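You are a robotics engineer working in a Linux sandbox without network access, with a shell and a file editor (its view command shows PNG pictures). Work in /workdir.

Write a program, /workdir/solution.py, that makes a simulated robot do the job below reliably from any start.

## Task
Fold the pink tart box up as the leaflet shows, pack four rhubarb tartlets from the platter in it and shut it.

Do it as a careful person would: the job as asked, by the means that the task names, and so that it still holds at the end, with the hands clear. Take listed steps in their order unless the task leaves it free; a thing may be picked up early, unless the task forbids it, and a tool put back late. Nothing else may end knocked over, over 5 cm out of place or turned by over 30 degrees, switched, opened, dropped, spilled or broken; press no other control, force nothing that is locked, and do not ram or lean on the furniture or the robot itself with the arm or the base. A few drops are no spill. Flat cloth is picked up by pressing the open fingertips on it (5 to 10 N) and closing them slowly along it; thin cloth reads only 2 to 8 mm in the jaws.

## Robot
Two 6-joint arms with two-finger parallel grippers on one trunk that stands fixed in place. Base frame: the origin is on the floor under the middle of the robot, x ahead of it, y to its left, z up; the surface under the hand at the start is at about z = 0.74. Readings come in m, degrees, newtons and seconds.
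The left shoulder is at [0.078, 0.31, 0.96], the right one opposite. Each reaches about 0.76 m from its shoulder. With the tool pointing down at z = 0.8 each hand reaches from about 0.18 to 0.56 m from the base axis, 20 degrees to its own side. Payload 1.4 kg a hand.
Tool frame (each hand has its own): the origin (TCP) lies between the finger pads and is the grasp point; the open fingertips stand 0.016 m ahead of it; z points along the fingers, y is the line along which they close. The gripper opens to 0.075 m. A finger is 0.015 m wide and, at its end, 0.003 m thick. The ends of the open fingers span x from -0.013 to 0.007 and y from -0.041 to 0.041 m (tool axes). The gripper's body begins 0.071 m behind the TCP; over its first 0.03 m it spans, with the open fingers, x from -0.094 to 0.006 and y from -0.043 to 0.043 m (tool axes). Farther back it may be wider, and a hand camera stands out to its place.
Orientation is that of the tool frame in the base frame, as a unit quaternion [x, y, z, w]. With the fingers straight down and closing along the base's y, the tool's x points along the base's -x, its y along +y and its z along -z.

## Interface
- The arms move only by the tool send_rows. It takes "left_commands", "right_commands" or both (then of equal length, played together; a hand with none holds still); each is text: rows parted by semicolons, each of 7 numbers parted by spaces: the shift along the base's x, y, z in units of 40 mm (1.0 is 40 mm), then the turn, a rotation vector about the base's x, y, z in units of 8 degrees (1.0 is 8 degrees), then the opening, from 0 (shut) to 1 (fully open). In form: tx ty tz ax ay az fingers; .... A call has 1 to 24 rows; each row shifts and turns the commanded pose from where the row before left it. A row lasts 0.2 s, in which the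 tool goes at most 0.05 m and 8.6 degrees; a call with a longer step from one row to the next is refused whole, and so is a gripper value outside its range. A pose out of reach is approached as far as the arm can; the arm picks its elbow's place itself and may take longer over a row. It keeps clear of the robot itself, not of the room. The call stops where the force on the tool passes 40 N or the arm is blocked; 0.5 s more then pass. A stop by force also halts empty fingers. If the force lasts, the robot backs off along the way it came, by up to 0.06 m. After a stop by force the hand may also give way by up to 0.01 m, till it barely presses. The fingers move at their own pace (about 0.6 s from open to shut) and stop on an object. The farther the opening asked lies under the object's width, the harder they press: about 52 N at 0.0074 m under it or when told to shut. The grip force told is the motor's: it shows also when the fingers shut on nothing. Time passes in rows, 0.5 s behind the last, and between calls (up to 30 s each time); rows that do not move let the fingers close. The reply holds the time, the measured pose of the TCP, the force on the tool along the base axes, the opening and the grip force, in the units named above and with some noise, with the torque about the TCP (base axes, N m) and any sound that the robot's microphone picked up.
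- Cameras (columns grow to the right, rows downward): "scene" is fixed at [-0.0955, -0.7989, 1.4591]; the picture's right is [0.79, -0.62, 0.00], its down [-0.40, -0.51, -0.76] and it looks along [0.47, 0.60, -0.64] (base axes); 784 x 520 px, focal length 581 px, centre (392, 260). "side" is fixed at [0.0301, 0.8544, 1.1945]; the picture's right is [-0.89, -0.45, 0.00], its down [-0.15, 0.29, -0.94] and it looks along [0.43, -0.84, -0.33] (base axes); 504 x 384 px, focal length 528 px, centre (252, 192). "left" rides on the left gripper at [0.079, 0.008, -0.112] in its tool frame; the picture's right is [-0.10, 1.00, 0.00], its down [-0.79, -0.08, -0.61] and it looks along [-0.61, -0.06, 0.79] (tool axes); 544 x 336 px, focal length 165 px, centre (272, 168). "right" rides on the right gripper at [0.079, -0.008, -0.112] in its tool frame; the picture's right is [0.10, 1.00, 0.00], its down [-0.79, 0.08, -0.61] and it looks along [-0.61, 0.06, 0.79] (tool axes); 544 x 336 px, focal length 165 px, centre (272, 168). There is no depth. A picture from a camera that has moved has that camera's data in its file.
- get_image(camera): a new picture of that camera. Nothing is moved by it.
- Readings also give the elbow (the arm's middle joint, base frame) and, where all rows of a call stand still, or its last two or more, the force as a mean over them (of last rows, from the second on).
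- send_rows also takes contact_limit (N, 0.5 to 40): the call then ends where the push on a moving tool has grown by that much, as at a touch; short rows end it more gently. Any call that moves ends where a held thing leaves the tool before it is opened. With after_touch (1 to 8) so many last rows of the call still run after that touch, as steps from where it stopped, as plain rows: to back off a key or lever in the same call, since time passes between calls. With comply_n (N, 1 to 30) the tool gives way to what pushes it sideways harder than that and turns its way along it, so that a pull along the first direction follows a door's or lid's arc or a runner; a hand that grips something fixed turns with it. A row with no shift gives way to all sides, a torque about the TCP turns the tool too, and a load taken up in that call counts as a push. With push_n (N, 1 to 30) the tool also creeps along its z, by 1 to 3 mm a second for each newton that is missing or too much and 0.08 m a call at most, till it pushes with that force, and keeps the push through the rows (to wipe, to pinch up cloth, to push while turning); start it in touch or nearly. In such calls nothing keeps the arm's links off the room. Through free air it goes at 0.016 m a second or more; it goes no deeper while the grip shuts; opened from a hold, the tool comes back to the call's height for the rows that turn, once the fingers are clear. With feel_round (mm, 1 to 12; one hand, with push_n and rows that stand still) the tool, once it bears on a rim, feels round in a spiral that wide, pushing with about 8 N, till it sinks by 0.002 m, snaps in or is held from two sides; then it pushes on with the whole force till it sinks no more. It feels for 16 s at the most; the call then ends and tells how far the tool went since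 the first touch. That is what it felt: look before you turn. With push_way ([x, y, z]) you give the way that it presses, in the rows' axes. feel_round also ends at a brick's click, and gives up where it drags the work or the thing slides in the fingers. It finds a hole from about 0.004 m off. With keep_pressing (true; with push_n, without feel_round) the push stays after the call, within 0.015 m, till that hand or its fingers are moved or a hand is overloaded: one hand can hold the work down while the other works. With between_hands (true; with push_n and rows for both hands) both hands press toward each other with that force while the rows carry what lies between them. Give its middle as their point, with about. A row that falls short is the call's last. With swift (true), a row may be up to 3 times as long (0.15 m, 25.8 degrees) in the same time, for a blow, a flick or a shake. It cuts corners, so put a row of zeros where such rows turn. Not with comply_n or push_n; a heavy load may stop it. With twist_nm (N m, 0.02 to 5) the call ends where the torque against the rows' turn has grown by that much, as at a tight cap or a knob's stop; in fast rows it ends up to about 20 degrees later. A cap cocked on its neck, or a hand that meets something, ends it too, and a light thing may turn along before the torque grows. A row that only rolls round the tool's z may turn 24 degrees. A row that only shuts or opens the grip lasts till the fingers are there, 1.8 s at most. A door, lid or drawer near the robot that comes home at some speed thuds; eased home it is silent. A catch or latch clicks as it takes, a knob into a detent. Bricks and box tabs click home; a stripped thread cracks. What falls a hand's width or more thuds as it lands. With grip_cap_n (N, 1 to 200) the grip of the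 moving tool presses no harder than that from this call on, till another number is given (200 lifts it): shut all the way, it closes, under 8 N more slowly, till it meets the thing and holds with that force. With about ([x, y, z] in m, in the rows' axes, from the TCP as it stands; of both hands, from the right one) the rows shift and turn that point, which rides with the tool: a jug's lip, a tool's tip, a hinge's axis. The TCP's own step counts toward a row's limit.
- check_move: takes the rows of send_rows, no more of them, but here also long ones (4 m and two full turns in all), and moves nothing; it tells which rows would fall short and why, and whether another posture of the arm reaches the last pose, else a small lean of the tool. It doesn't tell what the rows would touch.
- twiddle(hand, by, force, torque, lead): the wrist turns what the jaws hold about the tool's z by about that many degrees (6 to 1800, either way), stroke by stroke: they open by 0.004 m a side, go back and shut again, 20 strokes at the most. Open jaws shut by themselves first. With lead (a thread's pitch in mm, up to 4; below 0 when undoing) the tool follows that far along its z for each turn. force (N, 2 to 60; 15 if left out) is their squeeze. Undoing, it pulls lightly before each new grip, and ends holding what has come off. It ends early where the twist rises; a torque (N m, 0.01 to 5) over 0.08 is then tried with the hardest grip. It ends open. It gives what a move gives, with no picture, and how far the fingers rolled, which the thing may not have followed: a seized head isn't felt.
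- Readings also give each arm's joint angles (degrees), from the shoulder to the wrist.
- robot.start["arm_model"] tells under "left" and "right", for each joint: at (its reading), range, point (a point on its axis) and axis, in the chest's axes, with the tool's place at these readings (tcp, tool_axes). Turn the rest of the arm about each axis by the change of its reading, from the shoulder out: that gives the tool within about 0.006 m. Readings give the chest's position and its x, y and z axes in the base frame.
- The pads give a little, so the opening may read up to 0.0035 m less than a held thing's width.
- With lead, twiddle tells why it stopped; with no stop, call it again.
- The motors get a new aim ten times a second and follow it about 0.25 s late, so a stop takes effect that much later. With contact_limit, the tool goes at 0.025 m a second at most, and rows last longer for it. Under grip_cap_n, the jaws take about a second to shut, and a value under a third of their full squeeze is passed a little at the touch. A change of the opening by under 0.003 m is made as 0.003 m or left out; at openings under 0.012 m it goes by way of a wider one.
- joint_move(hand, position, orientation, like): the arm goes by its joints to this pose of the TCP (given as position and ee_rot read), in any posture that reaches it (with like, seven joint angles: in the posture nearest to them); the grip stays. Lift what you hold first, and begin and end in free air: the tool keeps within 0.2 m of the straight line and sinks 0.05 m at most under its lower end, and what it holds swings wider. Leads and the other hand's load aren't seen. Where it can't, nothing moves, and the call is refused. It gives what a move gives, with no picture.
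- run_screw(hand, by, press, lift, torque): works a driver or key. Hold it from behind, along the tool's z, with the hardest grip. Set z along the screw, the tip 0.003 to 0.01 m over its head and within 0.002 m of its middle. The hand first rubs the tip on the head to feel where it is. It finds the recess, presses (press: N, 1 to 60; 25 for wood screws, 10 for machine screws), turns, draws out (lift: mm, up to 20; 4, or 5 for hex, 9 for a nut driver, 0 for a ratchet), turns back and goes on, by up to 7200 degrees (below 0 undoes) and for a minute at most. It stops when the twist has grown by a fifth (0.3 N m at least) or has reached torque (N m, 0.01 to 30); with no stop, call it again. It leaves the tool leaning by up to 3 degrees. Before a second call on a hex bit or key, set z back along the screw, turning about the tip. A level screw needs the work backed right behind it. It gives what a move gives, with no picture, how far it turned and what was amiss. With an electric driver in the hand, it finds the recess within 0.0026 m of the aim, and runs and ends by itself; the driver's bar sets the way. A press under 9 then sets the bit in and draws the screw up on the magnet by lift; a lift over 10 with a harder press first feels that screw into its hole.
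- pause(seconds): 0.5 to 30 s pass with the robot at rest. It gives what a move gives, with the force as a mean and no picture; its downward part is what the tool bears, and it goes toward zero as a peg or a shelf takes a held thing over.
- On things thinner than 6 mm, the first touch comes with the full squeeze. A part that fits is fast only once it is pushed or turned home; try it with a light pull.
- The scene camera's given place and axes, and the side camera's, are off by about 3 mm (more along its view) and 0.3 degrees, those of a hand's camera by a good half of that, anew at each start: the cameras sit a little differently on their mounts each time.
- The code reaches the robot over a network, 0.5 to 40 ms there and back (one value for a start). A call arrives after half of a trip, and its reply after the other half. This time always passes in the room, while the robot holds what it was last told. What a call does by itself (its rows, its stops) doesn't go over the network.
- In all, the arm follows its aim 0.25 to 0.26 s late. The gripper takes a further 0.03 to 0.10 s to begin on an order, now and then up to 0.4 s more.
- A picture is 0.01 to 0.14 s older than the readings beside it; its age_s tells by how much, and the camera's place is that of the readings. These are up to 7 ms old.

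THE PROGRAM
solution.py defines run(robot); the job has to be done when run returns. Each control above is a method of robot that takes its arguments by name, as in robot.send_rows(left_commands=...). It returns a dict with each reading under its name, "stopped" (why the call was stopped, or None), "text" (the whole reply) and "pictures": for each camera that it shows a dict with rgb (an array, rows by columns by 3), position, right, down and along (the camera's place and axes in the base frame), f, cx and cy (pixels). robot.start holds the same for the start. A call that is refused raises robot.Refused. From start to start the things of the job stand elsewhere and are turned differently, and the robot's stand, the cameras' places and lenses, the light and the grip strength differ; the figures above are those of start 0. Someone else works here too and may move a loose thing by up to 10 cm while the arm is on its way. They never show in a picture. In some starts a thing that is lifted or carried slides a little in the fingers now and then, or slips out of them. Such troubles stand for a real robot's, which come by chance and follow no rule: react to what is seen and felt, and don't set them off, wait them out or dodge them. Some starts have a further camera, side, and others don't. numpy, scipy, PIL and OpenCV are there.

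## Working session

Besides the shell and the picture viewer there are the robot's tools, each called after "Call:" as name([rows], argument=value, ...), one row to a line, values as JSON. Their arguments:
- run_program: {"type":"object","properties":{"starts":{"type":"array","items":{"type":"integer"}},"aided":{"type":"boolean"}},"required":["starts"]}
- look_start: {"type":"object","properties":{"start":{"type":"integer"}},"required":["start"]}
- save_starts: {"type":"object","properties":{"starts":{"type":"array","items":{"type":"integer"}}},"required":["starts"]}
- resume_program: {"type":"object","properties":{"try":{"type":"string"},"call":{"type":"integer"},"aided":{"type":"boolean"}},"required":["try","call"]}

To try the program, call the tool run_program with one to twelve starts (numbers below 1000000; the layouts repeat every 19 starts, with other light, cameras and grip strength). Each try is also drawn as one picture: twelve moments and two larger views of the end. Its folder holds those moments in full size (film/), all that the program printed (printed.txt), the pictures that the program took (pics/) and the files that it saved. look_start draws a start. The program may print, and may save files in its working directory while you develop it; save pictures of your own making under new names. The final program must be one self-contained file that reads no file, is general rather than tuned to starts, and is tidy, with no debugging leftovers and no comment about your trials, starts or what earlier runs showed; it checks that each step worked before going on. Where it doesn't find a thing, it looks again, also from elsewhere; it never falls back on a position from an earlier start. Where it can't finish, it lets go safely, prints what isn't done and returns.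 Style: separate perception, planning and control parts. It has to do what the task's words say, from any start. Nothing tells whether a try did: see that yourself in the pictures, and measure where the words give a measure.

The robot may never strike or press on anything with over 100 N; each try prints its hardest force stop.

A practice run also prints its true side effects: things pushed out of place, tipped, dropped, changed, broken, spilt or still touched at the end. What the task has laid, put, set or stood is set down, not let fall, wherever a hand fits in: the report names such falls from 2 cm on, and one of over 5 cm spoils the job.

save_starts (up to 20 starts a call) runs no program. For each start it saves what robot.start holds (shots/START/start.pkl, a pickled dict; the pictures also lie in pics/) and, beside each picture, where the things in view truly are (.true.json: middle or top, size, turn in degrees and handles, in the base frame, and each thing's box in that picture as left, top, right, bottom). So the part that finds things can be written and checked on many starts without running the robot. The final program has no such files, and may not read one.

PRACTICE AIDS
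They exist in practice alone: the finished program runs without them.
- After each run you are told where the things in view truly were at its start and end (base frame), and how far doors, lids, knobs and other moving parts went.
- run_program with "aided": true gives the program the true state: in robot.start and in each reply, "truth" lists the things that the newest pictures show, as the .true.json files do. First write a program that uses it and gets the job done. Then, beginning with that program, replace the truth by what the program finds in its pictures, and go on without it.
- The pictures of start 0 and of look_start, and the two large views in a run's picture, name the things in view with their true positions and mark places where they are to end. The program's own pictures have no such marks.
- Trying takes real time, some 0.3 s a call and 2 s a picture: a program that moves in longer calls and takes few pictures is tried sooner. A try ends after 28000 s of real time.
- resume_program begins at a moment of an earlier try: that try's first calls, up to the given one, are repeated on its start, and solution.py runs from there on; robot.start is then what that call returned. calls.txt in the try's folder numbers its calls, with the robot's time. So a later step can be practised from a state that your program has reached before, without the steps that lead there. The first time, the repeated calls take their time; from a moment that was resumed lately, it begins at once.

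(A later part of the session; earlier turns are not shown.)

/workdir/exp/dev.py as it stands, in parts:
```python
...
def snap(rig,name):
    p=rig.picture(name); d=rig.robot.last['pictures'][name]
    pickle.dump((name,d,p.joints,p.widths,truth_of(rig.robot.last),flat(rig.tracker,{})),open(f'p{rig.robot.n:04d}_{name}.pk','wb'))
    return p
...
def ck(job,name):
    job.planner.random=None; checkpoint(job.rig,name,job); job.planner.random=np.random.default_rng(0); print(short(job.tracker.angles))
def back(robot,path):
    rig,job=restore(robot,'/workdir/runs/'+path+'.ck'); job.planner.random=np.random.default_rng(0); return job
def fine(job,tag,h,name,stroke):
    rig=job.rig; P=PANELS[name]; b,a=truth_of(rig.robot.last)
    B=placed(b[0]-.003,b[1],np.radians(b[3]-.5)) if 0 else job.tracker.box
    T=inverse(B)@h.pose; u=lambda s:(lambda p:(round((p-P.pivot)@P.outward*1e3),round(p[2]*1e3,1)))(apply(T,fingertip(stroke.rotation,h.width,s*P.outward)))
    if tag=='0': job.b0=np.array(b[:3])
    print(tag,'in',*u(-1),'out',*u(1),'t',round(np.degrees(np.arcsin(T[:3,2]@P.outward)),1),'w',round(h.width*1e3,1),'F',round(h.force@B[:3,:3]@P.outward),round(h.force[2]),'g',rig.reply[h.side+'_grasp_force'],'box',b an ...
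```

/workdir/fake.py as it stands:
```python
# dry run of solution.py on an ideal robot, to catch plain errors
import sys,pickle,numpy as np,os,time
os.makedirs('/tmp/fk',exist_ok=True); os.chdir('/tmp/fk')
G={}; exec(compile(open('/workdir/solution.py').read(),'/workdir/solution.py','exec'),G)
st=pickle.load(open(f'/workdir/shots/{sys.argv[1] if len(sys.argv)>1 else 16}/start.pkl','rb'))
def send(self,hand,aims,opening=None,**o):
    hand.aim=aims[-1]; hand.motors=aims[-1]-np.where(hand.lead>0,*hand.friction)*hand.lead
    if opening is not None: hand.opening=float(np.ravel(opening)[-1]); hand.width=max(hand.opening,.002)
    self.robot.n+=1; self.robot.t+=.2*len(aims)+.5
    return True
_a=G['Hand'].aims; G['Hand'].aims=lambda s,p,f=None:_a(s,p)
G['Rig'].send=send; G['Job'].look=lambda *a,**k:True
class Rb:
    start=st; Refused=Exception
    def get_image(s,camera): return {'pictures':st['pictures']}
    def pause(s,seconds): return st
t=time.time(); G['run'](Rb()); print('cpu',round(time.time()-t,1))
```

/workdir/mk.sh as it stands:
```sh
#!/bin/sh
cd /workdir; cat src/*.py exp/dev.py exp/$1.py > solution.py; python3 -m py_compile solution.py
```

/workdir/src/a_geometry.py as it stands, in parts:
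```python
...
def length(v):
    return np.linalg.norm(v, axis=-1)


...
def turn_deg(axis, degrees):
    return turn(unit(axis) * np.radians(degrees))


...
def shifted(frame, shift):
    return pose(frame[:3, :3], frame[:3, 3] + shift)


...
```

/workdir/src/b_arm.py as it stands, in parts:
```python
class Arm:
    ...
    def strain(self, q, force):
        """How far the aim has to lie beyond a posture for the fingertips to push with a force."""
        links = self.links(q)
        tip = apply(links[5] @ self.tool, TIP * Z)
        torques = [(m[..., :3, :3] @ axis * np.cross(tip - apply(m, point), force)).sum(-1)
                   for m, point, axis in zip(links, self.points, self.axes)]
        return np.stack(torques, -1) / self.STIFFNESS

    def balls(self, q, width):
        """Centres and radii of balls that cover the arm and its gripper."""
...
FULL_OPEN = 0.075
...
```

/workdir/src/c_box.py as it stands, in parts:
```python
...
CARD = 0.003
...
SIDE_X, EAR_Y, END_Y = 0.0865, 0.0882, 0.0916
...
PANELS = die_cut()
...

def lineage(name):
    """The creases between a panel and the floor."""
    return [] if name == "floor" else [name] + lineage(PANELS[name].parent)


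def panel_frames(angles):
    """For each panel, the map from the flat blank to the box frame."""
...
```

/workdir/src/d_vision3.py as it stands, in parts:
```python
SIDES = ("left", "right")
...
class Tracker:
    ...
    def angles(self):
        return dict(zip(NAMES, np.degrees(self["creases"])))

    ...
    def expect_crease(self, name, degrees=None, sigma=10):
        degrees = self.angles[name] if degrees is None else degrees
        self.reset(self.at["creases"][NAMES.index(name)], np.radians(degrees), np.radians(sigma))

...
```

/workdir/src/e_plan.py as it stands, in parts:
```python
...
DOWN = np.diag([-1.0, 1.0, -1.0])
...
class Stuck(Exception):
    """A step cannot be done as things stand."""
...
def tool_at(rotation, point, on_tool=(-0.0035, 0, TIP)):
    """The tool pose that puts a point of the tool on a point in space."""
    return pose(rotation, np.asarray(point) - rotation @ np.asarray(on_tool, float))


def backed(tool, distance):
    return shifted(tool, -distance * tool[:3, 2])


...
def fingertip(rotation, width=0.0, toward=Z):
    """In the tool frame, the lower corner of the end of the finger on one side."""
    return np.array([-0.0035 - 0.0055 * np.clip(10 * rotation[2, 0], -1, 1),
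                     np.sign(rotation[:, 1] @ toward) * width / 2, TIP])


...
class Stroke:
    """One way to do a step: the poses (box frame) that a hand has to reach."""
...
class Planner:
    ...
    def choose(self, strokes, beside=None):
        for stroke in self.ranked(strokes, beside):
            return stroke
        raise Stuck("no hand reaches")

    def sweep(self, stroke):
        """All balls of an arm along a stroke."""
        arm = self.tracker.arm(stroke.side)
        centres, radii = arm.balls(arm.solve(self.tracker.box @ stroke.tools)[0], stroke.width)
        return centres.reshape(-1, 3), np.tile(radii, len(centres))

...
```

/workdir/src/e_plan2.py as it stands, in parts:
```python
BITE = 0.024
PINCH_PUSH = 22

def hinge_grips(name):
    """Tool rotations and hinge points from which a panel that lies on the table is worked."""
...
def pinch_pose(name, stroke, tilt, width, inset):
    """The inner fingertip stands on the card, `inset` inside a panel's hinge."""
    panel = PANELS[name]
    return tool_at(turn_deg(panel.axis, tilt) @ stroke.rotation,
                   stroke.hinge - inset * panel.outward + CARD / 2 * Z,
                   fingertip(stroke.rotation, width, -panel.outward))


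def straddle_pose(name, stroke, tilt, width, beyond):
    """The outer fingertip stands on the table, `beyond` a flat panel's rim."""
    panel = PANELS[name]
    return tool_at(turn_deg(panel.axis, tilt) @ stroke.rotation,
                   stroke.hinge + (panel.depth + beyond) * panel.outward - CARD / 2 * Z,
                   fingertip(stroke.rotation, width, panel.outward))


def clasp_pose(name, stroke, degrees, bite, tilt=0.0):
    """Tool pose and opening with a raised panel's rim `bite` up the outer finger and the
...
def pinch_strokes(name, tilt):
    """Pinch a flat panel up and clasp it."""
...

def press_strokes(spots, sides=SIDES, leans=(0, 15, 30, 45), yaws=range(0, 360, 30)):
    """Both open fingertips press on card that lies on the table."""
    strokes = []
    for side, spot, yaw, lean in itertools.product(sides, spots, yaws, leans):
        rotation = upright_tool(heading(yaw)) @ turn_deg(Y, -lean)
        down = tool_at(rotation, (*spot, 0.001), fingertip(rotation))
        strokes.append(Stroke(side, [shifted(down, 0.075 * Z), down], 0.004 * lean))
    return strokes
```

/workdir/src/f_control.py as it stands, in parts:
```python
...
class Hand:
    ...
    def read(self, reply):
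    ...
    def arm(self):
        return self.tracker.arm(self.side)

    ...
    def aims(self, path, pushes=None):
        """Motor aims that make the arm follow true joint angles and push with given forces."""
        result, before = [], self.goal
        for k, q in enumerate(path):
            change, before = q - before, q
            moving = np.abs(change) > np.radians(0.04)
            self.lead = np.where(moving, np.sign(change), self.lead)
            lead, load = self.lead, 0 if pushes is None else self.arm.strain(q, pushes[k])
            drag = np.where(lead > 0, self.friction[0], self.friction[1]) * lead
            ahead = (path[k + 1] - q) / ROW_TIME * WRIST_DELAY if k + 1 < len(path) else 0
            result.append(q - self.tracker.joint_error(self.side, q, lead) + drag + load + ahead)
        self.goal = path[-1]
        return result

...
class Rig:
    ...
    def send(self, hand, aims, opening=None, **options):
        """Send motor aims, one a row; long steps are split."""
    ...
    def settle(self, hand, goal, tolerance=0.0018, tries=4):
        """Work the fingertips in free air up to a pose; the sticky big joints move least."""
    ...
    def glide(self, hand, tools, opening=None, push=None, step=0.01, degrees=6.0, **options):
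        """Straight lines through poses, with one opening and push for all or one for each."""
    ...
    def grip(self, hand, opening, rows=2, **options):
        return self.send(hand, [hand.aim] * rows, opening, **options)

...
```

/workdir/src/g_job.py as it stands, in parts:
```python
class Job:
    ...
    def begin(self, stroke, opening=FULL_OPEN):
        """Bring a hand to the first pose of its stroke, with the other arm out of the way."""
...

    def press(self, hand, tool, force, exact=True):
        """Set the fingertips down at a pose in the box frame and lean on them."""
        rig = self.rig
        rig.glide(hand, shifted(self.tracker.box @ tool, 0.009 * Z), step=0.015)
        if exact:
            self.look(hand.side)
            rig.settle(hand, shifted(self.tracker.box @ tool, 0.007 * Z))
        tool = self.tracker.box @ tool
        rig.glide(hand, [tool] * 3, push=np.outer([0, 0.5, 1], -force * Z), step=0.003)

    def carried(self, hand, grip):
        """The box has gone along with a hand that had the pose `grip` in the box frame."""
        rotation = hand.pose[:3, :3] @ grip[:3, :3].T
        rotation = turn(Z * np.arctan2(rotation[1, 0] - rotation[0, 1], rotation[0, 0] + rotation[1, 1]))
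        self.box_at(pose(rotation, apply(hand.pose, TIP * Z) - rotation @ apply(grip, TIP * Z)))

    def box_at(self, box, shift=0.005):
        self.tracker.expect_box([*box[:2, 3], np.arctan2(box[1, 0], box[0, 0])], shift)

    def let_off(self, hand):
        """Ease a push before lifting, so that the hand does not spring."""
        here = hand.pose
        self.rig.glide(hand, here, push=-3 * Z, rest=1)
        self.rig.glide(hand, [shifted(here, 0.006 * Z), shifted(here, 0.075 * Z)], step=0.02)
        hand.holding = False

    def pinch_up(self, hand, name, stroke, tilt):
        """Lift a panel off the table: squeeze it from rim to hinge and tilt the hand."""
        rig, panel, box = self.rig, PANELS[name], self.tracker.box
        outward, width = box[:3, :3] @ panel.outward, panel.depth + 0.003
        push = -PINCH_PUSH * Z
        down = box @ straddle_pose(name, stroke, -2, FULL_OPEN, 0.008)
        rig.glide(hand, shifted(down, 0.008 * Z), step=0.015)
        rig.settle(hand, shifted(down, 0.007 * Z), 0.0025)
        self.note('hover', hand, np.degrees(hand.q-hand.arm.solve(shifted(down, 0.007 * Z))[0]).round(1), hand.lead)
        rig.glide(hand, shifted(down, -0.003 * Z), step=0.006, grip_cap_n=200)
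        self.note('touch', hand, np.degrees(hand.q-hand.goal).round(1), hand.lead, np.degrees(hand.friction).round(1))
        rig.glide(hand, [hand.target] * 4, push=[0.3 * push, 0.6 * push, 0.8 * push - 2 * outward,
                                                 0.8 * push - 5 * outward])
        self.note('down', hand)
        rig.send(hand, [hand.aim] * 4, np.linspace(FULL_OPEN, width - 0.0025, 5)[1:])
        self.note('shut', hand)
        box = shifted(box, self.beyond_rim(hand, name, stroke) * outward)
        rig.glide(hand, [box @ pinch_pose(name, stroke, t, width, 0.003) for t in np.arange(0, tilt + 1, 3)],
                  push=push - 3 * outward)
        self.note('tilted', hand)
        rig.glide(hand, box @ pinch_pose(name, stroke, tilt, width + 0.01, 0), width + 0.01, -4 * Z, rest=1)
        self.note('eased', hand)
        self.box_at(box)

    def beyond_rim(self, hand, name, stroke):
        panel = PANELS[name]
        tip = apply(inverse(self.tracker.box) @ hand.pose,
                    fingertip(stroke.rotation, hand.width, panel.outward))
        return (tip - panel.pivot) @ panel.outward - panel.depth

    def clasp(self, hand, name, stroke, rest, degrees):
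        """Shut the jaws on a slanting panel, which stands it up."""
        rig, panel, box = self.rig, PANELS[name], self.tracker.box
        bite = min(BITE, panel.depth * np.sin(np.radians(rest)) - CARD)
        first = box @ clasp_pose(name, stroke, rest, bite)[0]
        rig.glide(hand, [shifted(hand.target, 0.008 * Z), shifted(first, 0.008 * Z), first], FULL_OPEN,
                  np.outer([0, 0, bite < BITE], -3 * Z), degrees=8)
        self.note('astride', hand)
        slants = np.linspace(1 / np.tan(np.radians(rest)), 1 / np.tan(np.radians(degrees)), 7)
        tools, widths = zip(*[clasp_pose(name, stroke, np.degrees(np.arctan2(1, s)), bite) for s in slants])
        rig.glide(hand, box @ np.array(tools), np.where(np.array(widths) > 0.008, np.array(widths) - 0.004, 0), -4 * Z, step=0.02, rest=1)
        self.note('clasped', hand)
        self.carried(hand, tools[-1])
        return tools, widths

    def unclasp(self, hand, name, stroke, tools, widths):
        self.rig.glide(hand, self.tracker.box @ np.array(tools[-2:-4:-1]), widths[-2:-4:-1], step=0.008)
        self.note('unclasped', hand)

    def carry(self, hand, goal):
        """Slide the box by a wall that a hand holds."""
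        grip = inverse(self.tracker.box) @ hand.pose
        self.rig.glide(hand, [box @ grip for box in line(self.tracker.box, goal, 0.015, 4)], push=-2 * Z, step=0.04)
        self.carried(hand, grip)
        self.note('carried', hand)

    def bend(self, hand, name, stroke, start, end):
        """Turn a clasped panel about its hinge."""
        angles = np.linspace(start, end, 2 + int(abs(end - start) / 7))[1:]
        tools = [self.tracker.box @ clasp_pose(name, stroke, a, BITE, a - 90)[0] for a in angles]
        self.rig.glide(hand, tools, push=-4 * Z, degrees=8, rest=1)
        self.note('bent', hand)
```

```bash
cd /workdir; python3 - <<'E'
s=open('src/g_job.py').read()
a=s.index('    def press('); b=s.index('    def carried')
s=s[:a]+'''    def press(self, hand, tool, force, sideways=0, tolerance=0.0025):
        """Set the fingertips down at a pose and lean on them. Returns the push that it takes."""
        rig = self.rig
        rig.glide(hand, shifted(tool, 0.008 * Z), step=0.015)
        rig.settle(hand, shifted(tool, 0.007 * Z), tolerance)
        rig.glide(hand, shifted(tool, -0.003 * Z), step=0.006, grip_cap_n=200)
        self.note('touch', hand)
        push = np.zeros(3)
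        for _ in range(3):
            missing = force - hand.force[2]
            if abs(missing) < 2.5:
                break
            push = push - 0.8 * missing * Z
            rig.glide(hand, [hand.target] * 2, push=[push, push + sideways])
        return push + sideways

'''+s[b:]
a=s.index('    def pinch_up'); b=s.index('    def beyond_rim')
s=s[:a]+'''    def pinch_up(self, hand, name, stroke, tilt):
        """Lift a panel off the table: squeeze it from rim to hinge and tilt the hand."""
        rig, panel, box = self.rig, PANELS[name], self.tracker.box
        outward, width = box[:3, :3] @ panel.outward, panel.depth + 0.003
        push = self.press(hand, box @ straddle_pose(name, stroke, -2, FULL_OPEN, 0.008), 23, -4 * outward)
        self.note('down', hand, push.round())
        widths = np.arange(width - 0.0025, FULL_OPEN - 0.003, 0.0031)[::-1]
        rig.send(hand, [hand.aim] * len(widths), widths)
        self.note('shut', hand)
        box = shifted(box, self.beyond_rim(hand, name, stroke) * outward)
        rig.glide(hand, [box @ pinch_pose(name, stroke, t, width, 0.003) for t in np.arange(0, tilt + 1, 3)],
                  push=-PINCH_PUSH * Z - 3 * outward)
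        self.note('tilted', hand)
        rig.glide(hand, box @ pinch_pose(name, stroke, tilt, width + 0.01, 0), width + 0.01, -4 * Z, rest=1)
        self.box_at(box)

'''+s[b:]
s+='''
    def raise_panel(self, name, sides=SIDES, tilt=36):
        stroke = self.planner.choose([s for s in pinch_strokes(name, tilt) if s.side in sides])
        hand = self.begin(stroke)
        self.look(hand.side)
        self.pinch_up(hand, name, stroke, tilt)
        self.unclasp(hand, name, stroke, *self.clasp(hand, name, stroke, 13, 70))
        self.rig.glide(hand, [hand.target] * 2 + [self.tracker.box @ stroke.tools[0]], FULL_OPEN, step=0.02)
        self.tracker.expect_crease(name, 28)
        self.look(hand.side)

    def crease(self, name, degrees, sides=SIDES, goal=None):
        strokes = [s for s in crease_strokes(name, degrees) if s.side in sides]
        stroke = self.planner.choose(strokes)
        hand = self.begin(stroke)
        self.clasp(hand, name, stroke, self.tracker.angles[name], 90)
        if hand.width < 0.0008:
            raise Stuck("empty")
        if goal is not None:
            self.carry(hand, goal)
        rest = rest_angle(degrees)
        self.bend(hand, name, stroke, 90, degrees)
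        self.bend(hand, name, stroke, degrees, rest + 4)
        self.rig.glide(hand, [hand.target] * 2 + [backed(hand.target, 0.07)], 0.03, step=0.02)
        self.tracker.expect_crease(name, rest)
        self.look(hand.side)
'''
s=s.replace("        self.note('astride', hand)\n","").replace("        self.note('unclasped', hand)\n","")
open('src/g_job.py','w').write(s)
s=open('src/e_plan2.py').read()
s=s.replace('def press_strokes','''def crease_strokes(name, degrees):
    """Clasp a raised panel and bend it past upright."""
    strokes = list(hinge_grips(name))
    for stroke in strokes:
        down = clasp_pose(name, stroke, 35, BITE)[0]
        stroke.tools = np.array([shifted(down, 0.07 * Z), down] + [
            clasp_pose(name, stroke, a, BITE, a - 90)[0] for a in (75, 110, degrees)])
        stroke.width = np.array([FULL_OPEN, FULL_OPEN, 0, 0, 0])
    return strokes


def press_strokes''')
open('src/e_plan2.py','w').write(s)
s=open('src/c_box.py').read()
s=s.replace('def lineage','''def rest_angle(degrees):
    """Where a crease comes to rest after it has been bent to an angle."""
    return 0.56 * (degrees - 12)


def lineage''')
open('src/c_box.py','w').write(s)
E
cat > exp/e13.py <<'E'
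def run(robot):
    job=back(robot,'026_start16/far'); R=('right',)
    for n,a in (('near',138),('near wing',138),('far wing',140),('flap',145)):
        print('==',n); job.raise_panel(n,R); job.crease(n,a,R); ck(job,n)
E
./mk.sh e13
```

```text
(no output)
```

Call:
resume_program(try="runs/026_start16", call=19, aided=true)

```text
start 16: the program crashed; ended at 74 s after 19 calls; force stops 0; side effects: none; picture: runs/029_start16/film.png
truly, at the start (base frame, m): pink tart box middle [0.365, -0.046, 0.741], turned -169.0 degrees; rhubarb tartlet middle [0.386, 0.232, 0.76], turned -79.0 degrees; pink tart box inside top [0.365, -0.047, 0.743], turned -169.0 degrees; rhubarb tartlet middle [0.37, 0.319, 0.76], turned -42.0 degrees; rhubarb tartlet middle [0.294, 0.215, 0.76], turned -5.0 degrees; rhubarb tartlet middle [0.278, 0.302, 0.76], turned 32.0 degrees; pink tart box right front ear middle [0.233, 0.049, 0.741], turned to -0.0 degrees (shut 90.0, open 0.0); pink tart box front wall middle [0.343, 0.069, 0.741], turned to -0.0 degrees (shut 90.0, open 0.0); pink tart box wall top middle [0.338, 0.097, 0.741], turned to -0.0 degrees (shut 90.0, open 0.0); pink tart box inner wall middle [0.333, 0.124, 0.741], turned to 0.0 degrees (shut 90.0, open 0.0); pink tart box right side middle [0.255, -0.066, 0.741], turned to 0.0 degrees (shut 90.0, open 0.0); platter middle [0.332, 0.267, 0.744], turned 101.0 degrees; pink tart box left front ear middle [0.453, 0.09, 0.741], turned to -0.0 degrees (shut 90.0, open 0.0); pink tart box left side middle [0.474, -0.025, 0.741], turned to 0.0 degrees (shut 90.0, open 0.0); pink tart box right back ear middle [0.276, -0.18, 0.741], turned to 0.0 degrees (shut 90.0, open 0.0); pink tart box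 back wall middle [0.386, -0.161, 0.741], turned to -0.0 degrees (shut 90.0, open 0.0)
truly, at the end (base frame, m): pink tart box middle [0.377, -0.245, 0.742], turned 178.0 degrees; rhubarb tartlet middle [0.386, 0.232, 0.76], turned -79.0 degrees; pink tart box inside top [0.377, -0.246, 0.743], turned 178.0 degrees; rhubarb tartlet middle [0.37, 0.319, 0.76], turned -42.0 degrees; rhubarb tartlet middle [0.294, 0.215, 0.76], turned -5.0 degrees; rhubarb tartlet middle [0.278, 0.302, 0.76], turned 32.0 degrees; pink tart box right side middle [0.266, -0.24, 0.744], turned to 4.6 degrees (shut 90.0, open 0.0); pink tart box right front ear middle [0.271, -0.123, 0.744], turned to 0.6 degrees (shut 90.0, open 0.0); pink tart box front wall middle [0.382, -0.128, 0.742], turned to 0.0 degrees (shut 90.0, open 0.0); pink tart box right back ear middle [0.261, -0.356, 0.744], turned to 0.0 degrees (shut 90.0, open 0.0); pink tart box wall top middle [0.383, -0.1, 0.742], turned to -0.0 degrees (shut 90.0, open 0.0); pink tart box back wall middle [0.373, -0.361, 0.742], turned to -0.0 degrees (shut 90.0, open 0.0); pink tart box inner wall middle [0.385, -0.072, 0.742], turned to 0.0 degrees (shut 90.0, open 0.0); pink tart box left side middle [0.472, -0.249, 0.765], turned to 71.0 degrees (shut 90.0, open 0.0); pink tart box left front ear middle [0.477, -0.131, 0.765], turned to -0.9 degrees (shut 90.0, open 0.0); platter middle [0.332, 0.267, 0.744], turned 101.0 degrees
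truly, parts that move: pink tart box right front ear turns from 90 (shut) to 0 (open) degrees: -0 at the start, -0 to 1 on the way, 0.6 at the end; pink tart box front wall turns from 90 (shut) to 0 (open) degrees: -0 at the start, -0 to 0.9 on the way, 0 at the end; pink tart box wall top turns from 90 (shut) to 0 (open) degrees: -0 at the start, -0 to -0 on the way, -0 at the end; pink tart box inner wall turns from 90 (shut) to 0 (open) degrees: 0 at the start, 0 to 0 on the way, 0 at the end; pink tart box right side turns from 90 (shut) to 0 (open) degrees: 0 at the start, 0 to 5.6 on the way, 4.6 at the end; pink tart box left front ear turns from 90 (shut) to 0 (open) degrees: -0 at the start, -1 to -0 on the way, -0.9 at the end; pink tart box left side turns from 90 (shut) to 0 (open) degrees: 0 at the start, 0 to 71.9 on the way, 71 at the end; pink tart box right back ear turns from 90 (shut) to 0 (open) degrees: 0 at the start, 0 to 0.1 on the way, 0 at the end
== near
L0.7 25 touch -107,-6,2 t-2.3 w74.8 F0,2,10 g0 b-1,-1,0 F=72
26 down -107,-5,1 t-2.3 w74.8 F-5,2,22 g0 b-1,-1,0 [  4.  -0. -10.]
27 shut -107,-5,1 t-2.7 w51.6 F-6,3,17 g7 b3,-2,0
28 tilted -97,-2,14 t34.7 w49.0 F-6,-1,24 g0 b3,-1,0 N=6
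31 clasped -100,-1,37 t-0.4 w0.0 F0,1,-2 g45 b7,-3,-1
L0.7 38 clasped -88,32,51 t-0.3 w0.0 F0,0,-2 g41 b6,1,0
Traceback (most recent call last):
  File "solution.py", line 1278, in run
    print('==',n); job.raise_panel(n,R); job.crease(n,a,R); ck(job,n)
                                         ~~~~~~~~~~^^^^^^^
  File "solution.py", line 1167, in crease
    raise Stuck("empty")
<run_path>.Stuck: empty
```

```bash
cd /workdir; cat > exp/e14.py <<'E'
def run(robot):
    job=back(robot,'026_start16/far'); name='near'; rig=job.rig; P=PANELS[name]
    stroke=job.planner.choose([s for s in pinch_strokes(name,36) if s.side=='right'])
    hand=job.begin(stroke); job.look(hand.side); box=job.tracker.box
    N=lambda t: fine(job,t,hand,name,stroke); N('0')
    outward=box[:3,:3]@P.outward; width=P.depth+.003
    push=job.press(hand,box@straddle_pose(name,stroke,-2,FULL_OPEN,0.008),23,-4*outward); N('down')
    ws=np.arange(width-0.0025,FULL_OPEN-0.003,0.0031)[::-1]
    job.stroke=stroke; job.push=push; ck(job,'down')
    for w in ws: rig.grip(hand,w,1); N('c')
    snap(rig,'right')
    box=shifted(box,job.beyond_rim(hand,name,stroke)*outward)
    for t in (-1.5,0,3,6,9):
        rig.glide(hand,box@pinch_pose(name,stroke,t,width,.003),push=-PINCH_PUSH*Z-3*outward); N('t')
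    snap(rig,'right')
E
./mk.sh e14
```

```text
(no output)
```

Call:
resume_program(try="runs/026_start16", call=19, aided=true)

```text
start 16: the program ran to its end; ended at 56 s after 21 calls; force stops 0; side effects: pie box is still touched; pie box right side is still touched; picture: runs/030_start16/film.png
truly, at the start (base frame, m): pink tart box middle [0.365, -0.046, 0.741], turned -169.0 degrees; rhubarb tartlet middle [0.386, 0.232, 0.76], turned -79.0 degrees; pink tart box inside top [0.365, -0.047, 0.743], turned -169.0 degrees; rhubarb tartlet middle [0.37, 0.319, 0.76], turned -42.0 degrees; rhubarb tartlet middle [0.294, 0.215, 0.76], turned -5.0 degrees; rhubarb tartlet middle [0.278, 0.302, 0.76], turned 32.0 degrees; pink tart box right front ear middle [0.233, 0.049, 0.741], turned to -0.0 degrees (shut 90.0, open 0.0); pink tart box front wall middle [0.343, 0.069, 0.741], turned to -0.0 degrees (shut 90.0, open 0.0); pink tart box wall top middle [0.338, 0.097, 0.741], turned to -0.0 degrees (shut 90.0, open 0.0); pink tart box inner wall middle [0.333, 0.124, 0.741], turned to 0.0 degrees (shut 90.0, open 0.0); pink tart box right side middle [0.255, -0.066, 0.741], turned to 0.0 degrees (shut 90.0, open 0.0); platter middle [0.332, 0.267, 0.744], turned 101.0 degrees; pink tart box left front ear middle [0.453, 0.09, 0.741], turned to -0.0 degrees (shut 90.0, open 0.0); pink tart box left side middle [0.474, -0.025, 0.741], turned to 0.0 degrees (shut 90.0, open 0.0); pink tart box right back ear middle [0.276, -0.18, 0.741], turned to 0.0 degrees (shut 90.0, open 0.0); pink tart box back wall middle [0.386, -0.161, 0.741], turned to -0.0 degrees (shut 90.0, open 0.0)
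truly, at the end (base frame, m): pink tart box middle [0.36, -0.242, 0.741], turned 179.0 degrees; rhubarb tartlet middle [0.386, 0.232, 0.76], turned -79.0 degrees; pink tart box inside top [0.36, -0.244, 0.743], turned 179.0 degrees; rhubarb tartlet middle [0.37, 0.319, 0.76], turned -42.0 degrees; rhubarb tartlet middle [0.294, 0.215, 0.76], turned -5.0 degrees; rhubarb tartlet middle [0.278, 0.302, 0.76], turned 32.0 degrees; pink tart box right side middle [0.249, -0.241, 0.747], turned to 11.7 degrees (shut 90.0, open 0.0); pink tart box right back ear middle [0.248, -0.357, 0.747], turned to 0.0 degrees (shut 90.0, open 0.0); pink tart box right front ear middle [0.251, -0.124, 0.747], turned to 0.9 degrees (shut 90.0, open 0.0); pink tart box back wall middle [0.359, -0.359, 0.741], turned to 0.0 degrees (shut 90.0, open 0.0); pink tart box front wall middle [0.362, -0.125, 0.742], turned to 0.6 degrees (shut 90.0, open 0.0); pink tart box wall top middle [0.362, -0.097, 0.742], turned to 0.0 degrees (shut 90.0, open 0.0); pink tart box left side middle [0.455, -0.243, 0.765], turned to 71.6 degrees (shut 90.0, open 0.0); pink tart box inner wall middle [0.362, -0.069, 0.742], turned to 0.0 degrees (shut 90.0, open 0.0); pink tart box right lid wing middle [0.256, -0.473, 0.742], turned to 0.1 degrees (shut 90.0, open 0.0); pink tart box left back ear middle [0.454, -0.36, 0.765], turned to -0.9 degrees (shut 90.0, open 0.0)
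truly, parts that move: pink tart box right front ear turns from 90 (shut) to 0 (open) degrees: -0 at the start, -0 to 1 on the way, 0.9 at the end; pink tart box front wall turns from 90 (shut) to 0 (open) degrees: -0 at the start, -0 to 0.9 on the way, 0.6 at the end; pink tart box wall top turns from 90 (shut) to 0 (open) degrees: -0 at the start, -0 to -0 on the way, 0 at the end; pink tart box inner wall turns from 90 (shut) to 0 (open) degrees: 0 at the start, 0 to 0 on the way, 0 at the end; pink tart box right side turns from 90 (shut) to 0 (open) degrees: 0 at the start, 0 to 11.7 on the way, 11.7 at the end; pink tart box left front ear turns from 90 (shut) to 0 (open) degrees: -0 at the start, -1 to -0 on the way, -1 at the end; pink tart box left side turns from 90 (shut) to 0 (open) degrees: 0 at the start, 0 to 71.9 on the way, 71.6 at the end; pink tart box right back ear turns from 90 (shut) to 0 (open) degrees: 0 at the start, 0 to 0 on the way, 0 at the end
L0.7 0 in -14 74.0 out 60 68.8 t -3.8 w 74.8 F -2 0 g 0.1 box 0 ang 0.1
25 touch -107,-5,2 t-2.3 w74.5 F0,2,10 g0 b-1,-1,0 F=72
down in -16 1.2 out 58 -1.6 t -2.1 w 74.8 F 3 22 g 0.2 box 0 ang 0.1
CHECKPOINT down call 26 t 45.9
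F=72 fr=1 NF=1 FF=-1 FB=-1
c in -14 1.0 out 56 -1.7 t -2.1 w 70.2 F 3 19 g 3.2 box 1 ang 0.1
c in -13 1.0 out 54 -1.7 t -2.2 w 67.0 F 4 19 g 3.5 box 2 ang 0.1
c in -11 1.1 out 53 -1.6 t -2.3 w 64.4 F 3 20 g 4.0 box 3 ang 0.1
c in -10 0.9 out 52 -1.7 t -2.3 w 61.5 F 5 19 g 5.7 box 2 ang 0.2
c in -8 0.7 out 51 -1.7 t -2.3 w 58.6 F 5 19 g 6.9 box 1 ang 0.2
c in -6 0.8 out 49 -1.7 t -2.4 w 55.4 F 5 18 g 5.5 box -1 ang 0.2
c in -4 0.6 out 49 -1.8 t -2.3 w 52.8 F 6 18 g 8.4 box -1 ang 0.2
t in -4 -0.3 out 49 -1.8 t -1.6 w 52.8 F 5 14 g 7.8 box -1 ang 0.8
t in -4 0.2 out 49 -0.2 t -0.4 w 52.8 F 8 24 g 7.5 box -1 ang 2.2
t in -4 0.1 out 48 2.4 t 2.5 w 52.5 F 7 23 g 6.7 box -1 ang 5.5
t in -5 0.0 out 48 4.9 t 5.3 w 52.5 F 8 24 g 7.4 box -1 ang 8.6
t in -5 0.2 out 47 7.5 t 7.9 w 52.5 F 8 25 g 6.3 box -1 ang 11.7
```

```bash
cd /workdir; python3 - <<'E'
s=open('src/f_control.py').read()
s=s.replace('''            lead, load = self.lead, 0 if pushes is None else self.arm.strain(q, pushes[k])
''','''            push = np.zeros(3) if pushes is None else pushes[k]
            lead, load = self.lead * (length(push) < 8), self.arm.strain(q, push)
''')
open('src/f_control.py','w').write(s)
s=open('src/g_job.py').read()
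a=s.index("        self.note('touch', hand)"); b=s.index('    def carried')
s=s[:a]+'''        rig.glide(hand, [hand.pose] * 3, push=[-0.45 * force * Z, -0.8 * force * Z, sideways - force * Z])

'''+s[b:]
s=s.replace('push = self.press(hand, box @ straddle_pose(name, stroke, -2, FULL_OPEN, 0.008), 23, -4 * outward)','self.press(hand, box @ straddle_pose(name, stroke, -2.2, FULL_OPEN, 0.008), PINCH_PUSH, -3 * outward)').replace(", push.round())",")")
open('src/g_job.py','w').write(s)
E
sed -i 's/PINCH_PUSH = 22/PINCH_PUSH = 26/' src/e_plan2.py; ./mk.sh e13
```

```text
(no output)
```

Call:
resume_program(try="runs/026_start16", call=19, aided=true)

```text
start 16: the program ran to its end; ended at 217 s after 87 calls; force stops 0; side effects: none; picture: runs/031_start16/film.png
truly, at the start (base frame, m): pink tart box middle [0.365, -0.046, 0.741], turned -169.0 degrees; rhubarb tartlet middle [0.386, 0.232, 0.76], turned -79.0 degrees; pink tart box inside top [0.365, -0.047, 0.743], turned -169.0 degrees; rhubarb tartlet middle [0.37, 0.319, 0.76], turned -42.0 degrees; rhubarb tartlet middle [0.294, 0.215, 0.76], turned -5.0 degrees; rhubarb tartlet middle [0.278, 0.302, 0.76], turned 32.0 degrees; pink tart box right front ear middle [0.233, 0.049, 0.741], turned to -0.0 degrees (shut 90.0, open 0.0); pink tart box front wall middle [0.343, 0.069, 0.741], turned to -0.0 degrees (shut 90.0, open 0.0); pink tart box wall top middle [0.338, 0.097, 0.741], turned to -0.0 degrees (shut 90.0, open 0.0); pink tart box inner wall middle [0.333, 0.124, 0.741], turned to 0.0 degrees (shut 90.0, open 0.0); pink tart box right side middle [0.255, -0.066, 0.741], turned to 0.0 degrees (shut 90.0, open 0.0); platter middle [0.332, 0.267, 0.744], turned 101.0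 degrees; pink tart box left front ear middle [0.453, 0.09, 0.741], turned to -0.0 degrees (shut 90.0, open 0.0); pink tart box left side middle [0.474, -0.025, 0.741], turned to 0.0 degrees (shut 90.0, open 0.0); pink tart box right back ear middle [0.276, -0.18, 0.741], turned to 0.0 degrees (shut 90.0, open 0.0); pink tart box back wall middle [0.386, -0.161, 0.741], turned to -0.0 degrees (shut 90.0, open 0.0)
truly, at the end (base frame, m): pink tart box middle [0.352, -0.222, 0.742], turned 178.0 degrees; rhubarb tartlet middle [0.386, 0.232, 0.76], turned -79.0 degrees; pink tart box inside top [0.352, -0.224, 0.743], turned 178.0 degrees; rhubarb tartlet middle [0.37, 0.319, 0.76], turned -42.0 degrees; rhubarb tartlet middle [0.294, 0.215, 0.76], turned -5.0 degrees; rhubarb tartlet middle [0.278, 0.302, 0.76], turned 32.0 degrees; pink tart box lid flap middle [0.339, -0.542, 0.761], turned to 75.5 degrees (shut 90.0, open 0.0); pink tart box lid middle [0.343, -0.451, 0.741], turned to -0.0 degrees (shut 90.0, open 0.0); pink tart box right lid wing middle [0.254, -0.45, 0.76], turned to 69.7 degrees (shut 90.0, open 0.0); pink tart box left lid wing middle [0.431, -0.457, 0.76], turned to 70.1 degrees (shut 90.0, open 0.0); platter middle [0.332, 0.267, 0.744], turned 101.0 degrees; pink tart box back wall middle [0.347, -0.339, 0.741], turned to 0.0 degrees (shut 90.0, open 0.0); pink tart box right back ear middle [0.252, -0.335, 0.765], turned to -1.2 degrees (shut 90.0, open 0.0); pink tart box left back ear middle [0.443, -0.342, 0.765], turned to -0.9 degrees (shut 90.0, open 0.0); pink tart box right side middle [0.257, -0.219, 0.765], turned to 68.8 degrees (shut 90.0, open 0.0); pink tart box left side middle [0.447, -0.226, 0.765], turned to 70.8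 degrees (shut 90.0, open 0.0)
truly, parts that move: pink tart box right front ear turns from 90 (shut) to 0 (open) degrees: -0 at the start, -1.3 to 1 on the way, -1.3 at the end; pink tart box front wall turns from 90 (shut) to 0 (open) degrees: -0 at the start, -0 to 1 on the way, 1 at the end; pink tart box wall top turns from 90 (shut) to 0 (open) degrees: -0 at the start, -0 to -0 on the way, -0 at the end; pink tart box inner wall turns from 90 (shut) to 0 (open) degrees: 0 at the start, 0 to 0 on the way, 0 at the end; pink tart box right side turns from 90 (shut) to 0 (open) degrees: 0 at the start, 0 to 136.1 on the way, 68.8 at the end; pink tart box left front ear turns from 90 (shut) to 0 (open) degrees: -0 at the start, -1 to -0 on the way, -0.9 at the end; pink tart box left side turns from 90 (shut) to 0 (open) degrees: 0 at the start, 0 to 71.9 on the way, 70.8 at the end; pink tart box right back ear turns from 90 (shut) to 0 (open) degrees: 0 at the start, -1.3 to 0 on the way, -1.2 at the end
== near
L0.7 26 down -109,-4,1 t-1.8 w74.5 F-1,-2,22 g0 b-1,-1,0 F=72
27 shut -111,-4,1 t-1.6 w53.1 F-4,0,22 g15 b-3,0,0
28 tilted -102,-1,14 t33.2 w51.0 F-8,-1,27 g3 b-3,0,0 N=41
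31 clasped -92,-6,41 t-2.8 w3.2 F0,0,-1 g19 b3,0,0 N=79
L0.7 38 clasped -88,42,31 t0.4 w4.9 F-2,1,0 g7 b5,-2,0 tilt2
39 bent -61,44,18 t-46.5 w2.0 F-3,0,4 g59 b5,-1,0 N=136
40 bent -101,41,27 t13.8 w2.0 F1,-3,3 g59 b-8,-5,-1 N=76
L0.4 CHECKPOINT near call 42 t 81.0
N=70 F=71 fr=1 NF=-1 NB=-1 FF=-1 FB=-1
== near wing
L0.7 48 down -94,-231,0 t2.2 w74.8 F1,-1,20 g0 b0,0,0 N=70
49 shut -99,-230,-1 t1.5 w44.1 F-6,0,24 g17 b-2,0,0 NW=2
50 tilted -92,-233,10 t-32.9 w42.0 F-7,1,28 g7 b-2,0,0 NW=41
53 clasped -86,-226,33 t2.7 w2.0 F-1,1,0 g59 b-3,-1,0 NW=85
L0.7 60 clasped -83,-205,23 t-0.4 w2.0 F-2,1,6 g59 b-1,-3,1 NW=89
61 bent -63,-207,16 t46.0 w2.0 F0,0,7 g59 b-1,-5,1 NW=136
62 bent -94,-207,23 t-14.2 w2.0 F-5,5,19 g59 b-8,-4,1 NW=76
L0.5 CHECKPOINT near wing call 64 t 126.4
N=69 F=71 fr=1 NF=-1 NB=-1 FF=-1 FB=-1 NW=70 FW=1
== far wing
L0.6 71 down 89,-227,-5 t-3.0 w74.2 F1,1,25 g0 b-3,-2,0 NW=70
72 shut 91,-228,-5 t-2.9 w43.2 F5,-1,25 g16 b-4,-2,-1 FW=3
73 tilted 81,-223,3 t31.8 w41.5 F7,0,24 g6 b-4,-2,-1 FW=42
76 clasped 88,-230,29 t-2.2 w4.1 F3,-1,5 g30 b2,2,-2 FW=74
L0.5 82 clasped 73,-235,12 t-2.4 w2.9 F2,-1,-1 g11 b-10,1,-1 tilt3 FW=83
83 bent 63,-234,2 t47.9 w3.8 F0,0,10 g16 b-16,1,0 FW=134
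84 bent 87,-238,5 t-14.2 w2.6 F-3,2,0 g10 b1,-3,0 FW=76
L0.4 CHECKPOINT far wing call 86 t 176.0
N=69 F=71 fr=1 NF=-1 NB=-1 FF=-1 FB=-1 NW=70 FW=70
== flap
L0.7 91 down -1,-322,-4 t2.9 w74.2 F1,-6,22 g0 b-2,0,0 FW=70
92 shut 1,-325,-3 t2.4 w44.1 F0,-5,24 g15 b-2,2,0 flap=3
93 tilted -2,-320,7 t-32.8 w42.3 F1,-6,25 g4 b-2,2,0 flap=42
96 clasped 2,-319,29 t2.7 w3.8 F2,-3,3 g15 b-6,3,0 flap=77
L0.7 102 clasped 0,-316,21 t-0.1 w2.9 F1,-2,1 g7 b-4,0,1 flap=89
103 bent 0,-298,10 t-55.4 w2.9 F1,3,6 g7 b-3,-2,1 flap=146
104 bent 1,-320,20 t11.1 w2.9 F-1,1,6 g7 b-3,-2,1 flap=79
L0.8 CHECKPOINT flap call 106 t 217.1
N=69 F=71 fr=1 flap=76 NF=-1 NB=-1 FF=-1 FB=-1 NW=70 FW=70
```

```bash
cd /workdir
python3 - <<'E'
s=open('src/e_plan2.py').read()
a=s.index('def press_strokes')
s=s[:a]+'''def ear_pose(name, stroke, angles, degrees):
    return panel_frames({**angles, name: degrees})[name] @ stroke.grip


def ear_strokes(name, angles):
    """Take an ear from above by its faces and twist it in."""
    ear, wall, strokes = PANELS[name], PANELS[PANELS[name].parent], []
    spot = wall.pivot + 0.029 * wall.outward + (EAR_Y + 0.035) * ear.outward
    for side, flip, lean, degrees in itertools.product(SIDES, (1, -1), (0, 12, -12), (158, 146, 134)):
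        rotation = np.array([np.cross(flip * Z, -wall.outward), flip * Z, -wall.outward]).T
        stroke = Stroke(side, [], abs(lean) / 60 + (158 - degrees) / 30, 0.02, degrees=degrees,
                        grip=tool_at(turn_deg(Z, lean) @ rotation, spot))
        tools = [ear_pose(name, stroke, angles, a) for a in np.linspace(angles[name], degrees, 5)]
        stroke.tools = np.array([backed(tools[0], 0.055)] + tools)
        strokes.append(stroke)
    return strokes


def pin_strokes(spots, force, sides=SIDES):
    """The shut fingertips hold card down on the table."""
    strokes = []
    for side, spot, yaw, lean in itertools.product(sides, spots, range(-90, 91, 30), (0, 20, 40, 55)):
        rotation = turn_deg(Z, yaw) @ DOWN @ turn_deg(Y, -lean)
        down = tool_at(rotation, (*spot, CARD / 2), fingertip(rotation))
        strokes.append(Stroke(side, [shifted(down, 0.075 * Z), down], 0.004 * lean, 0.0, (0, force)))
    return strokes


'''
open('src/e_plan2.py','w').write(s)
s=open('src/g_job.py').read()
s=s.replace("np.array(widths) > 0.008","np.array(widths) > 0.011")
s+='''
    def pin(self, stroke, force):
        hand = self.begin(stroke, 0.0)
        self.press(hand, self.tracker.box @ stroke.tools[1], force, tolerance=0.005)
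        hand.holding = True
        self.note('pinned', hand)

    def unpin(self):
        for hand in self.rig.hands.values():
            if hand.holding:
                self.let_off(hand)

    def beside_pin(self, strokes, spots, force):
        """Choose a stroke for one hand while the other holds the box down."""
        planner = self.planner
        ranked = planner.ranked(strokes)
        for hand in self.rig.hands.values():
            if hand.holding and ranked:
                best = ranked[0].cost - ranked[0].comfort
                free = [s for s in ranked if s.side != hand.side]
                for stroke in planner.ranked(free, hand.arm.balls(hand.q, hand.width))[:1]:
                    if stroke.cost - stroke.comfort < best + 0.3:
                        return stroke
        self.unpin()
        for stroke in ranked[:8]:
            other = self.rig.other(self.rig.hands[stroke.side]).side
            for pin in planner.ranked(pin_strokes(spots, force, [other]), planner.sweep(stroke))[:1]:
                self.pin(pin, force)
                return stroke
        raise Stuck("the hands cannot hold and fold the box where it lies")

    def fold_ear(self, name):
        rig, angles = self.rig, self.tracker.angles
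        spots = [(0, 0.17), (-0.06, 0.17), (0.06, 0.17), (0, -0.2), (0, -0.26)]
        stroke = self.beside_pin(ear_strokes(name, angles), spots, 14)
        print(name, stroke.side, stroke.degrees, round(stroke.cost, 2), round(stroke.comfort, 2))
        hand = self.begin(stroke, 0.035)
        self.look(hand.side)
        box, angles = self.tracker.box, self.tracker.angles

        def twist(start, end):
            rig.glide(hand, [box @ ear_pose(name, stroke, angles, a) for a in
                             np.linspace(start, end, 2 + int(abs(end - start) / 8))[1:]], degrees=8.2, rest=1)

        rig.glide(hand, box @ ear_pose(name, stroke, angles, angles[name]), step=0.015)
        rig.grip(hand, 0.0, grip_cap_n=200)
        self.note('gripped', hand)
        twist(angles[name], stroke.degrees)
        self.note('twisted', hand)
        twist(stroke.degrees, rest_angle(stroke.degrees) + 6)
        rig.glide(hand, [hand.target] * 2 + [backed(hand.target, 0.06)], 0.03, step=0.02)
        self.note('free', hand)
        self.tracker.expect_crease(name, rest_angle(stroke.degrees))
        self.look(hand.side)
'''
open('src/g_job.py','w').write(s)
E
cat > exp/e15.py <<'E'
def run(robot):
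    job=back(robot,'031_start16/flap')
    for n in ('near back ear','far back ear','far front ear','near front ear'):
        job.fold_ear(n)
    job.unpin(); ck(job,'ears')
E
./mk.sh e15; python3 fake.py | cut -c1-60
```

```text
Traceback (most recent call last):
  File "/workdir/fake.py", line 17, in <module>
    t=time.time(); G['run'](Rb()); print('cpu',round(time.time()-t,1))
                   ~~~~~~~~^^^^^^
  File "/workdir/solution.py", line 1343, in run
    job.fold_ear(n)
    ~~~~~~~~~~~~^^^
  File "/workdir/solution.py", line 1221, in fold_ear
    stroke = self.beside_pin(ear_strokes(name, angles), spots, 14)
  File "/workdir/solution.py", line 1216, in beside_pin
    raise Stuck("the hands cannot hold and fold the box where it lies")
Stuck: the hands cannot hold and fold the box where it lies
```

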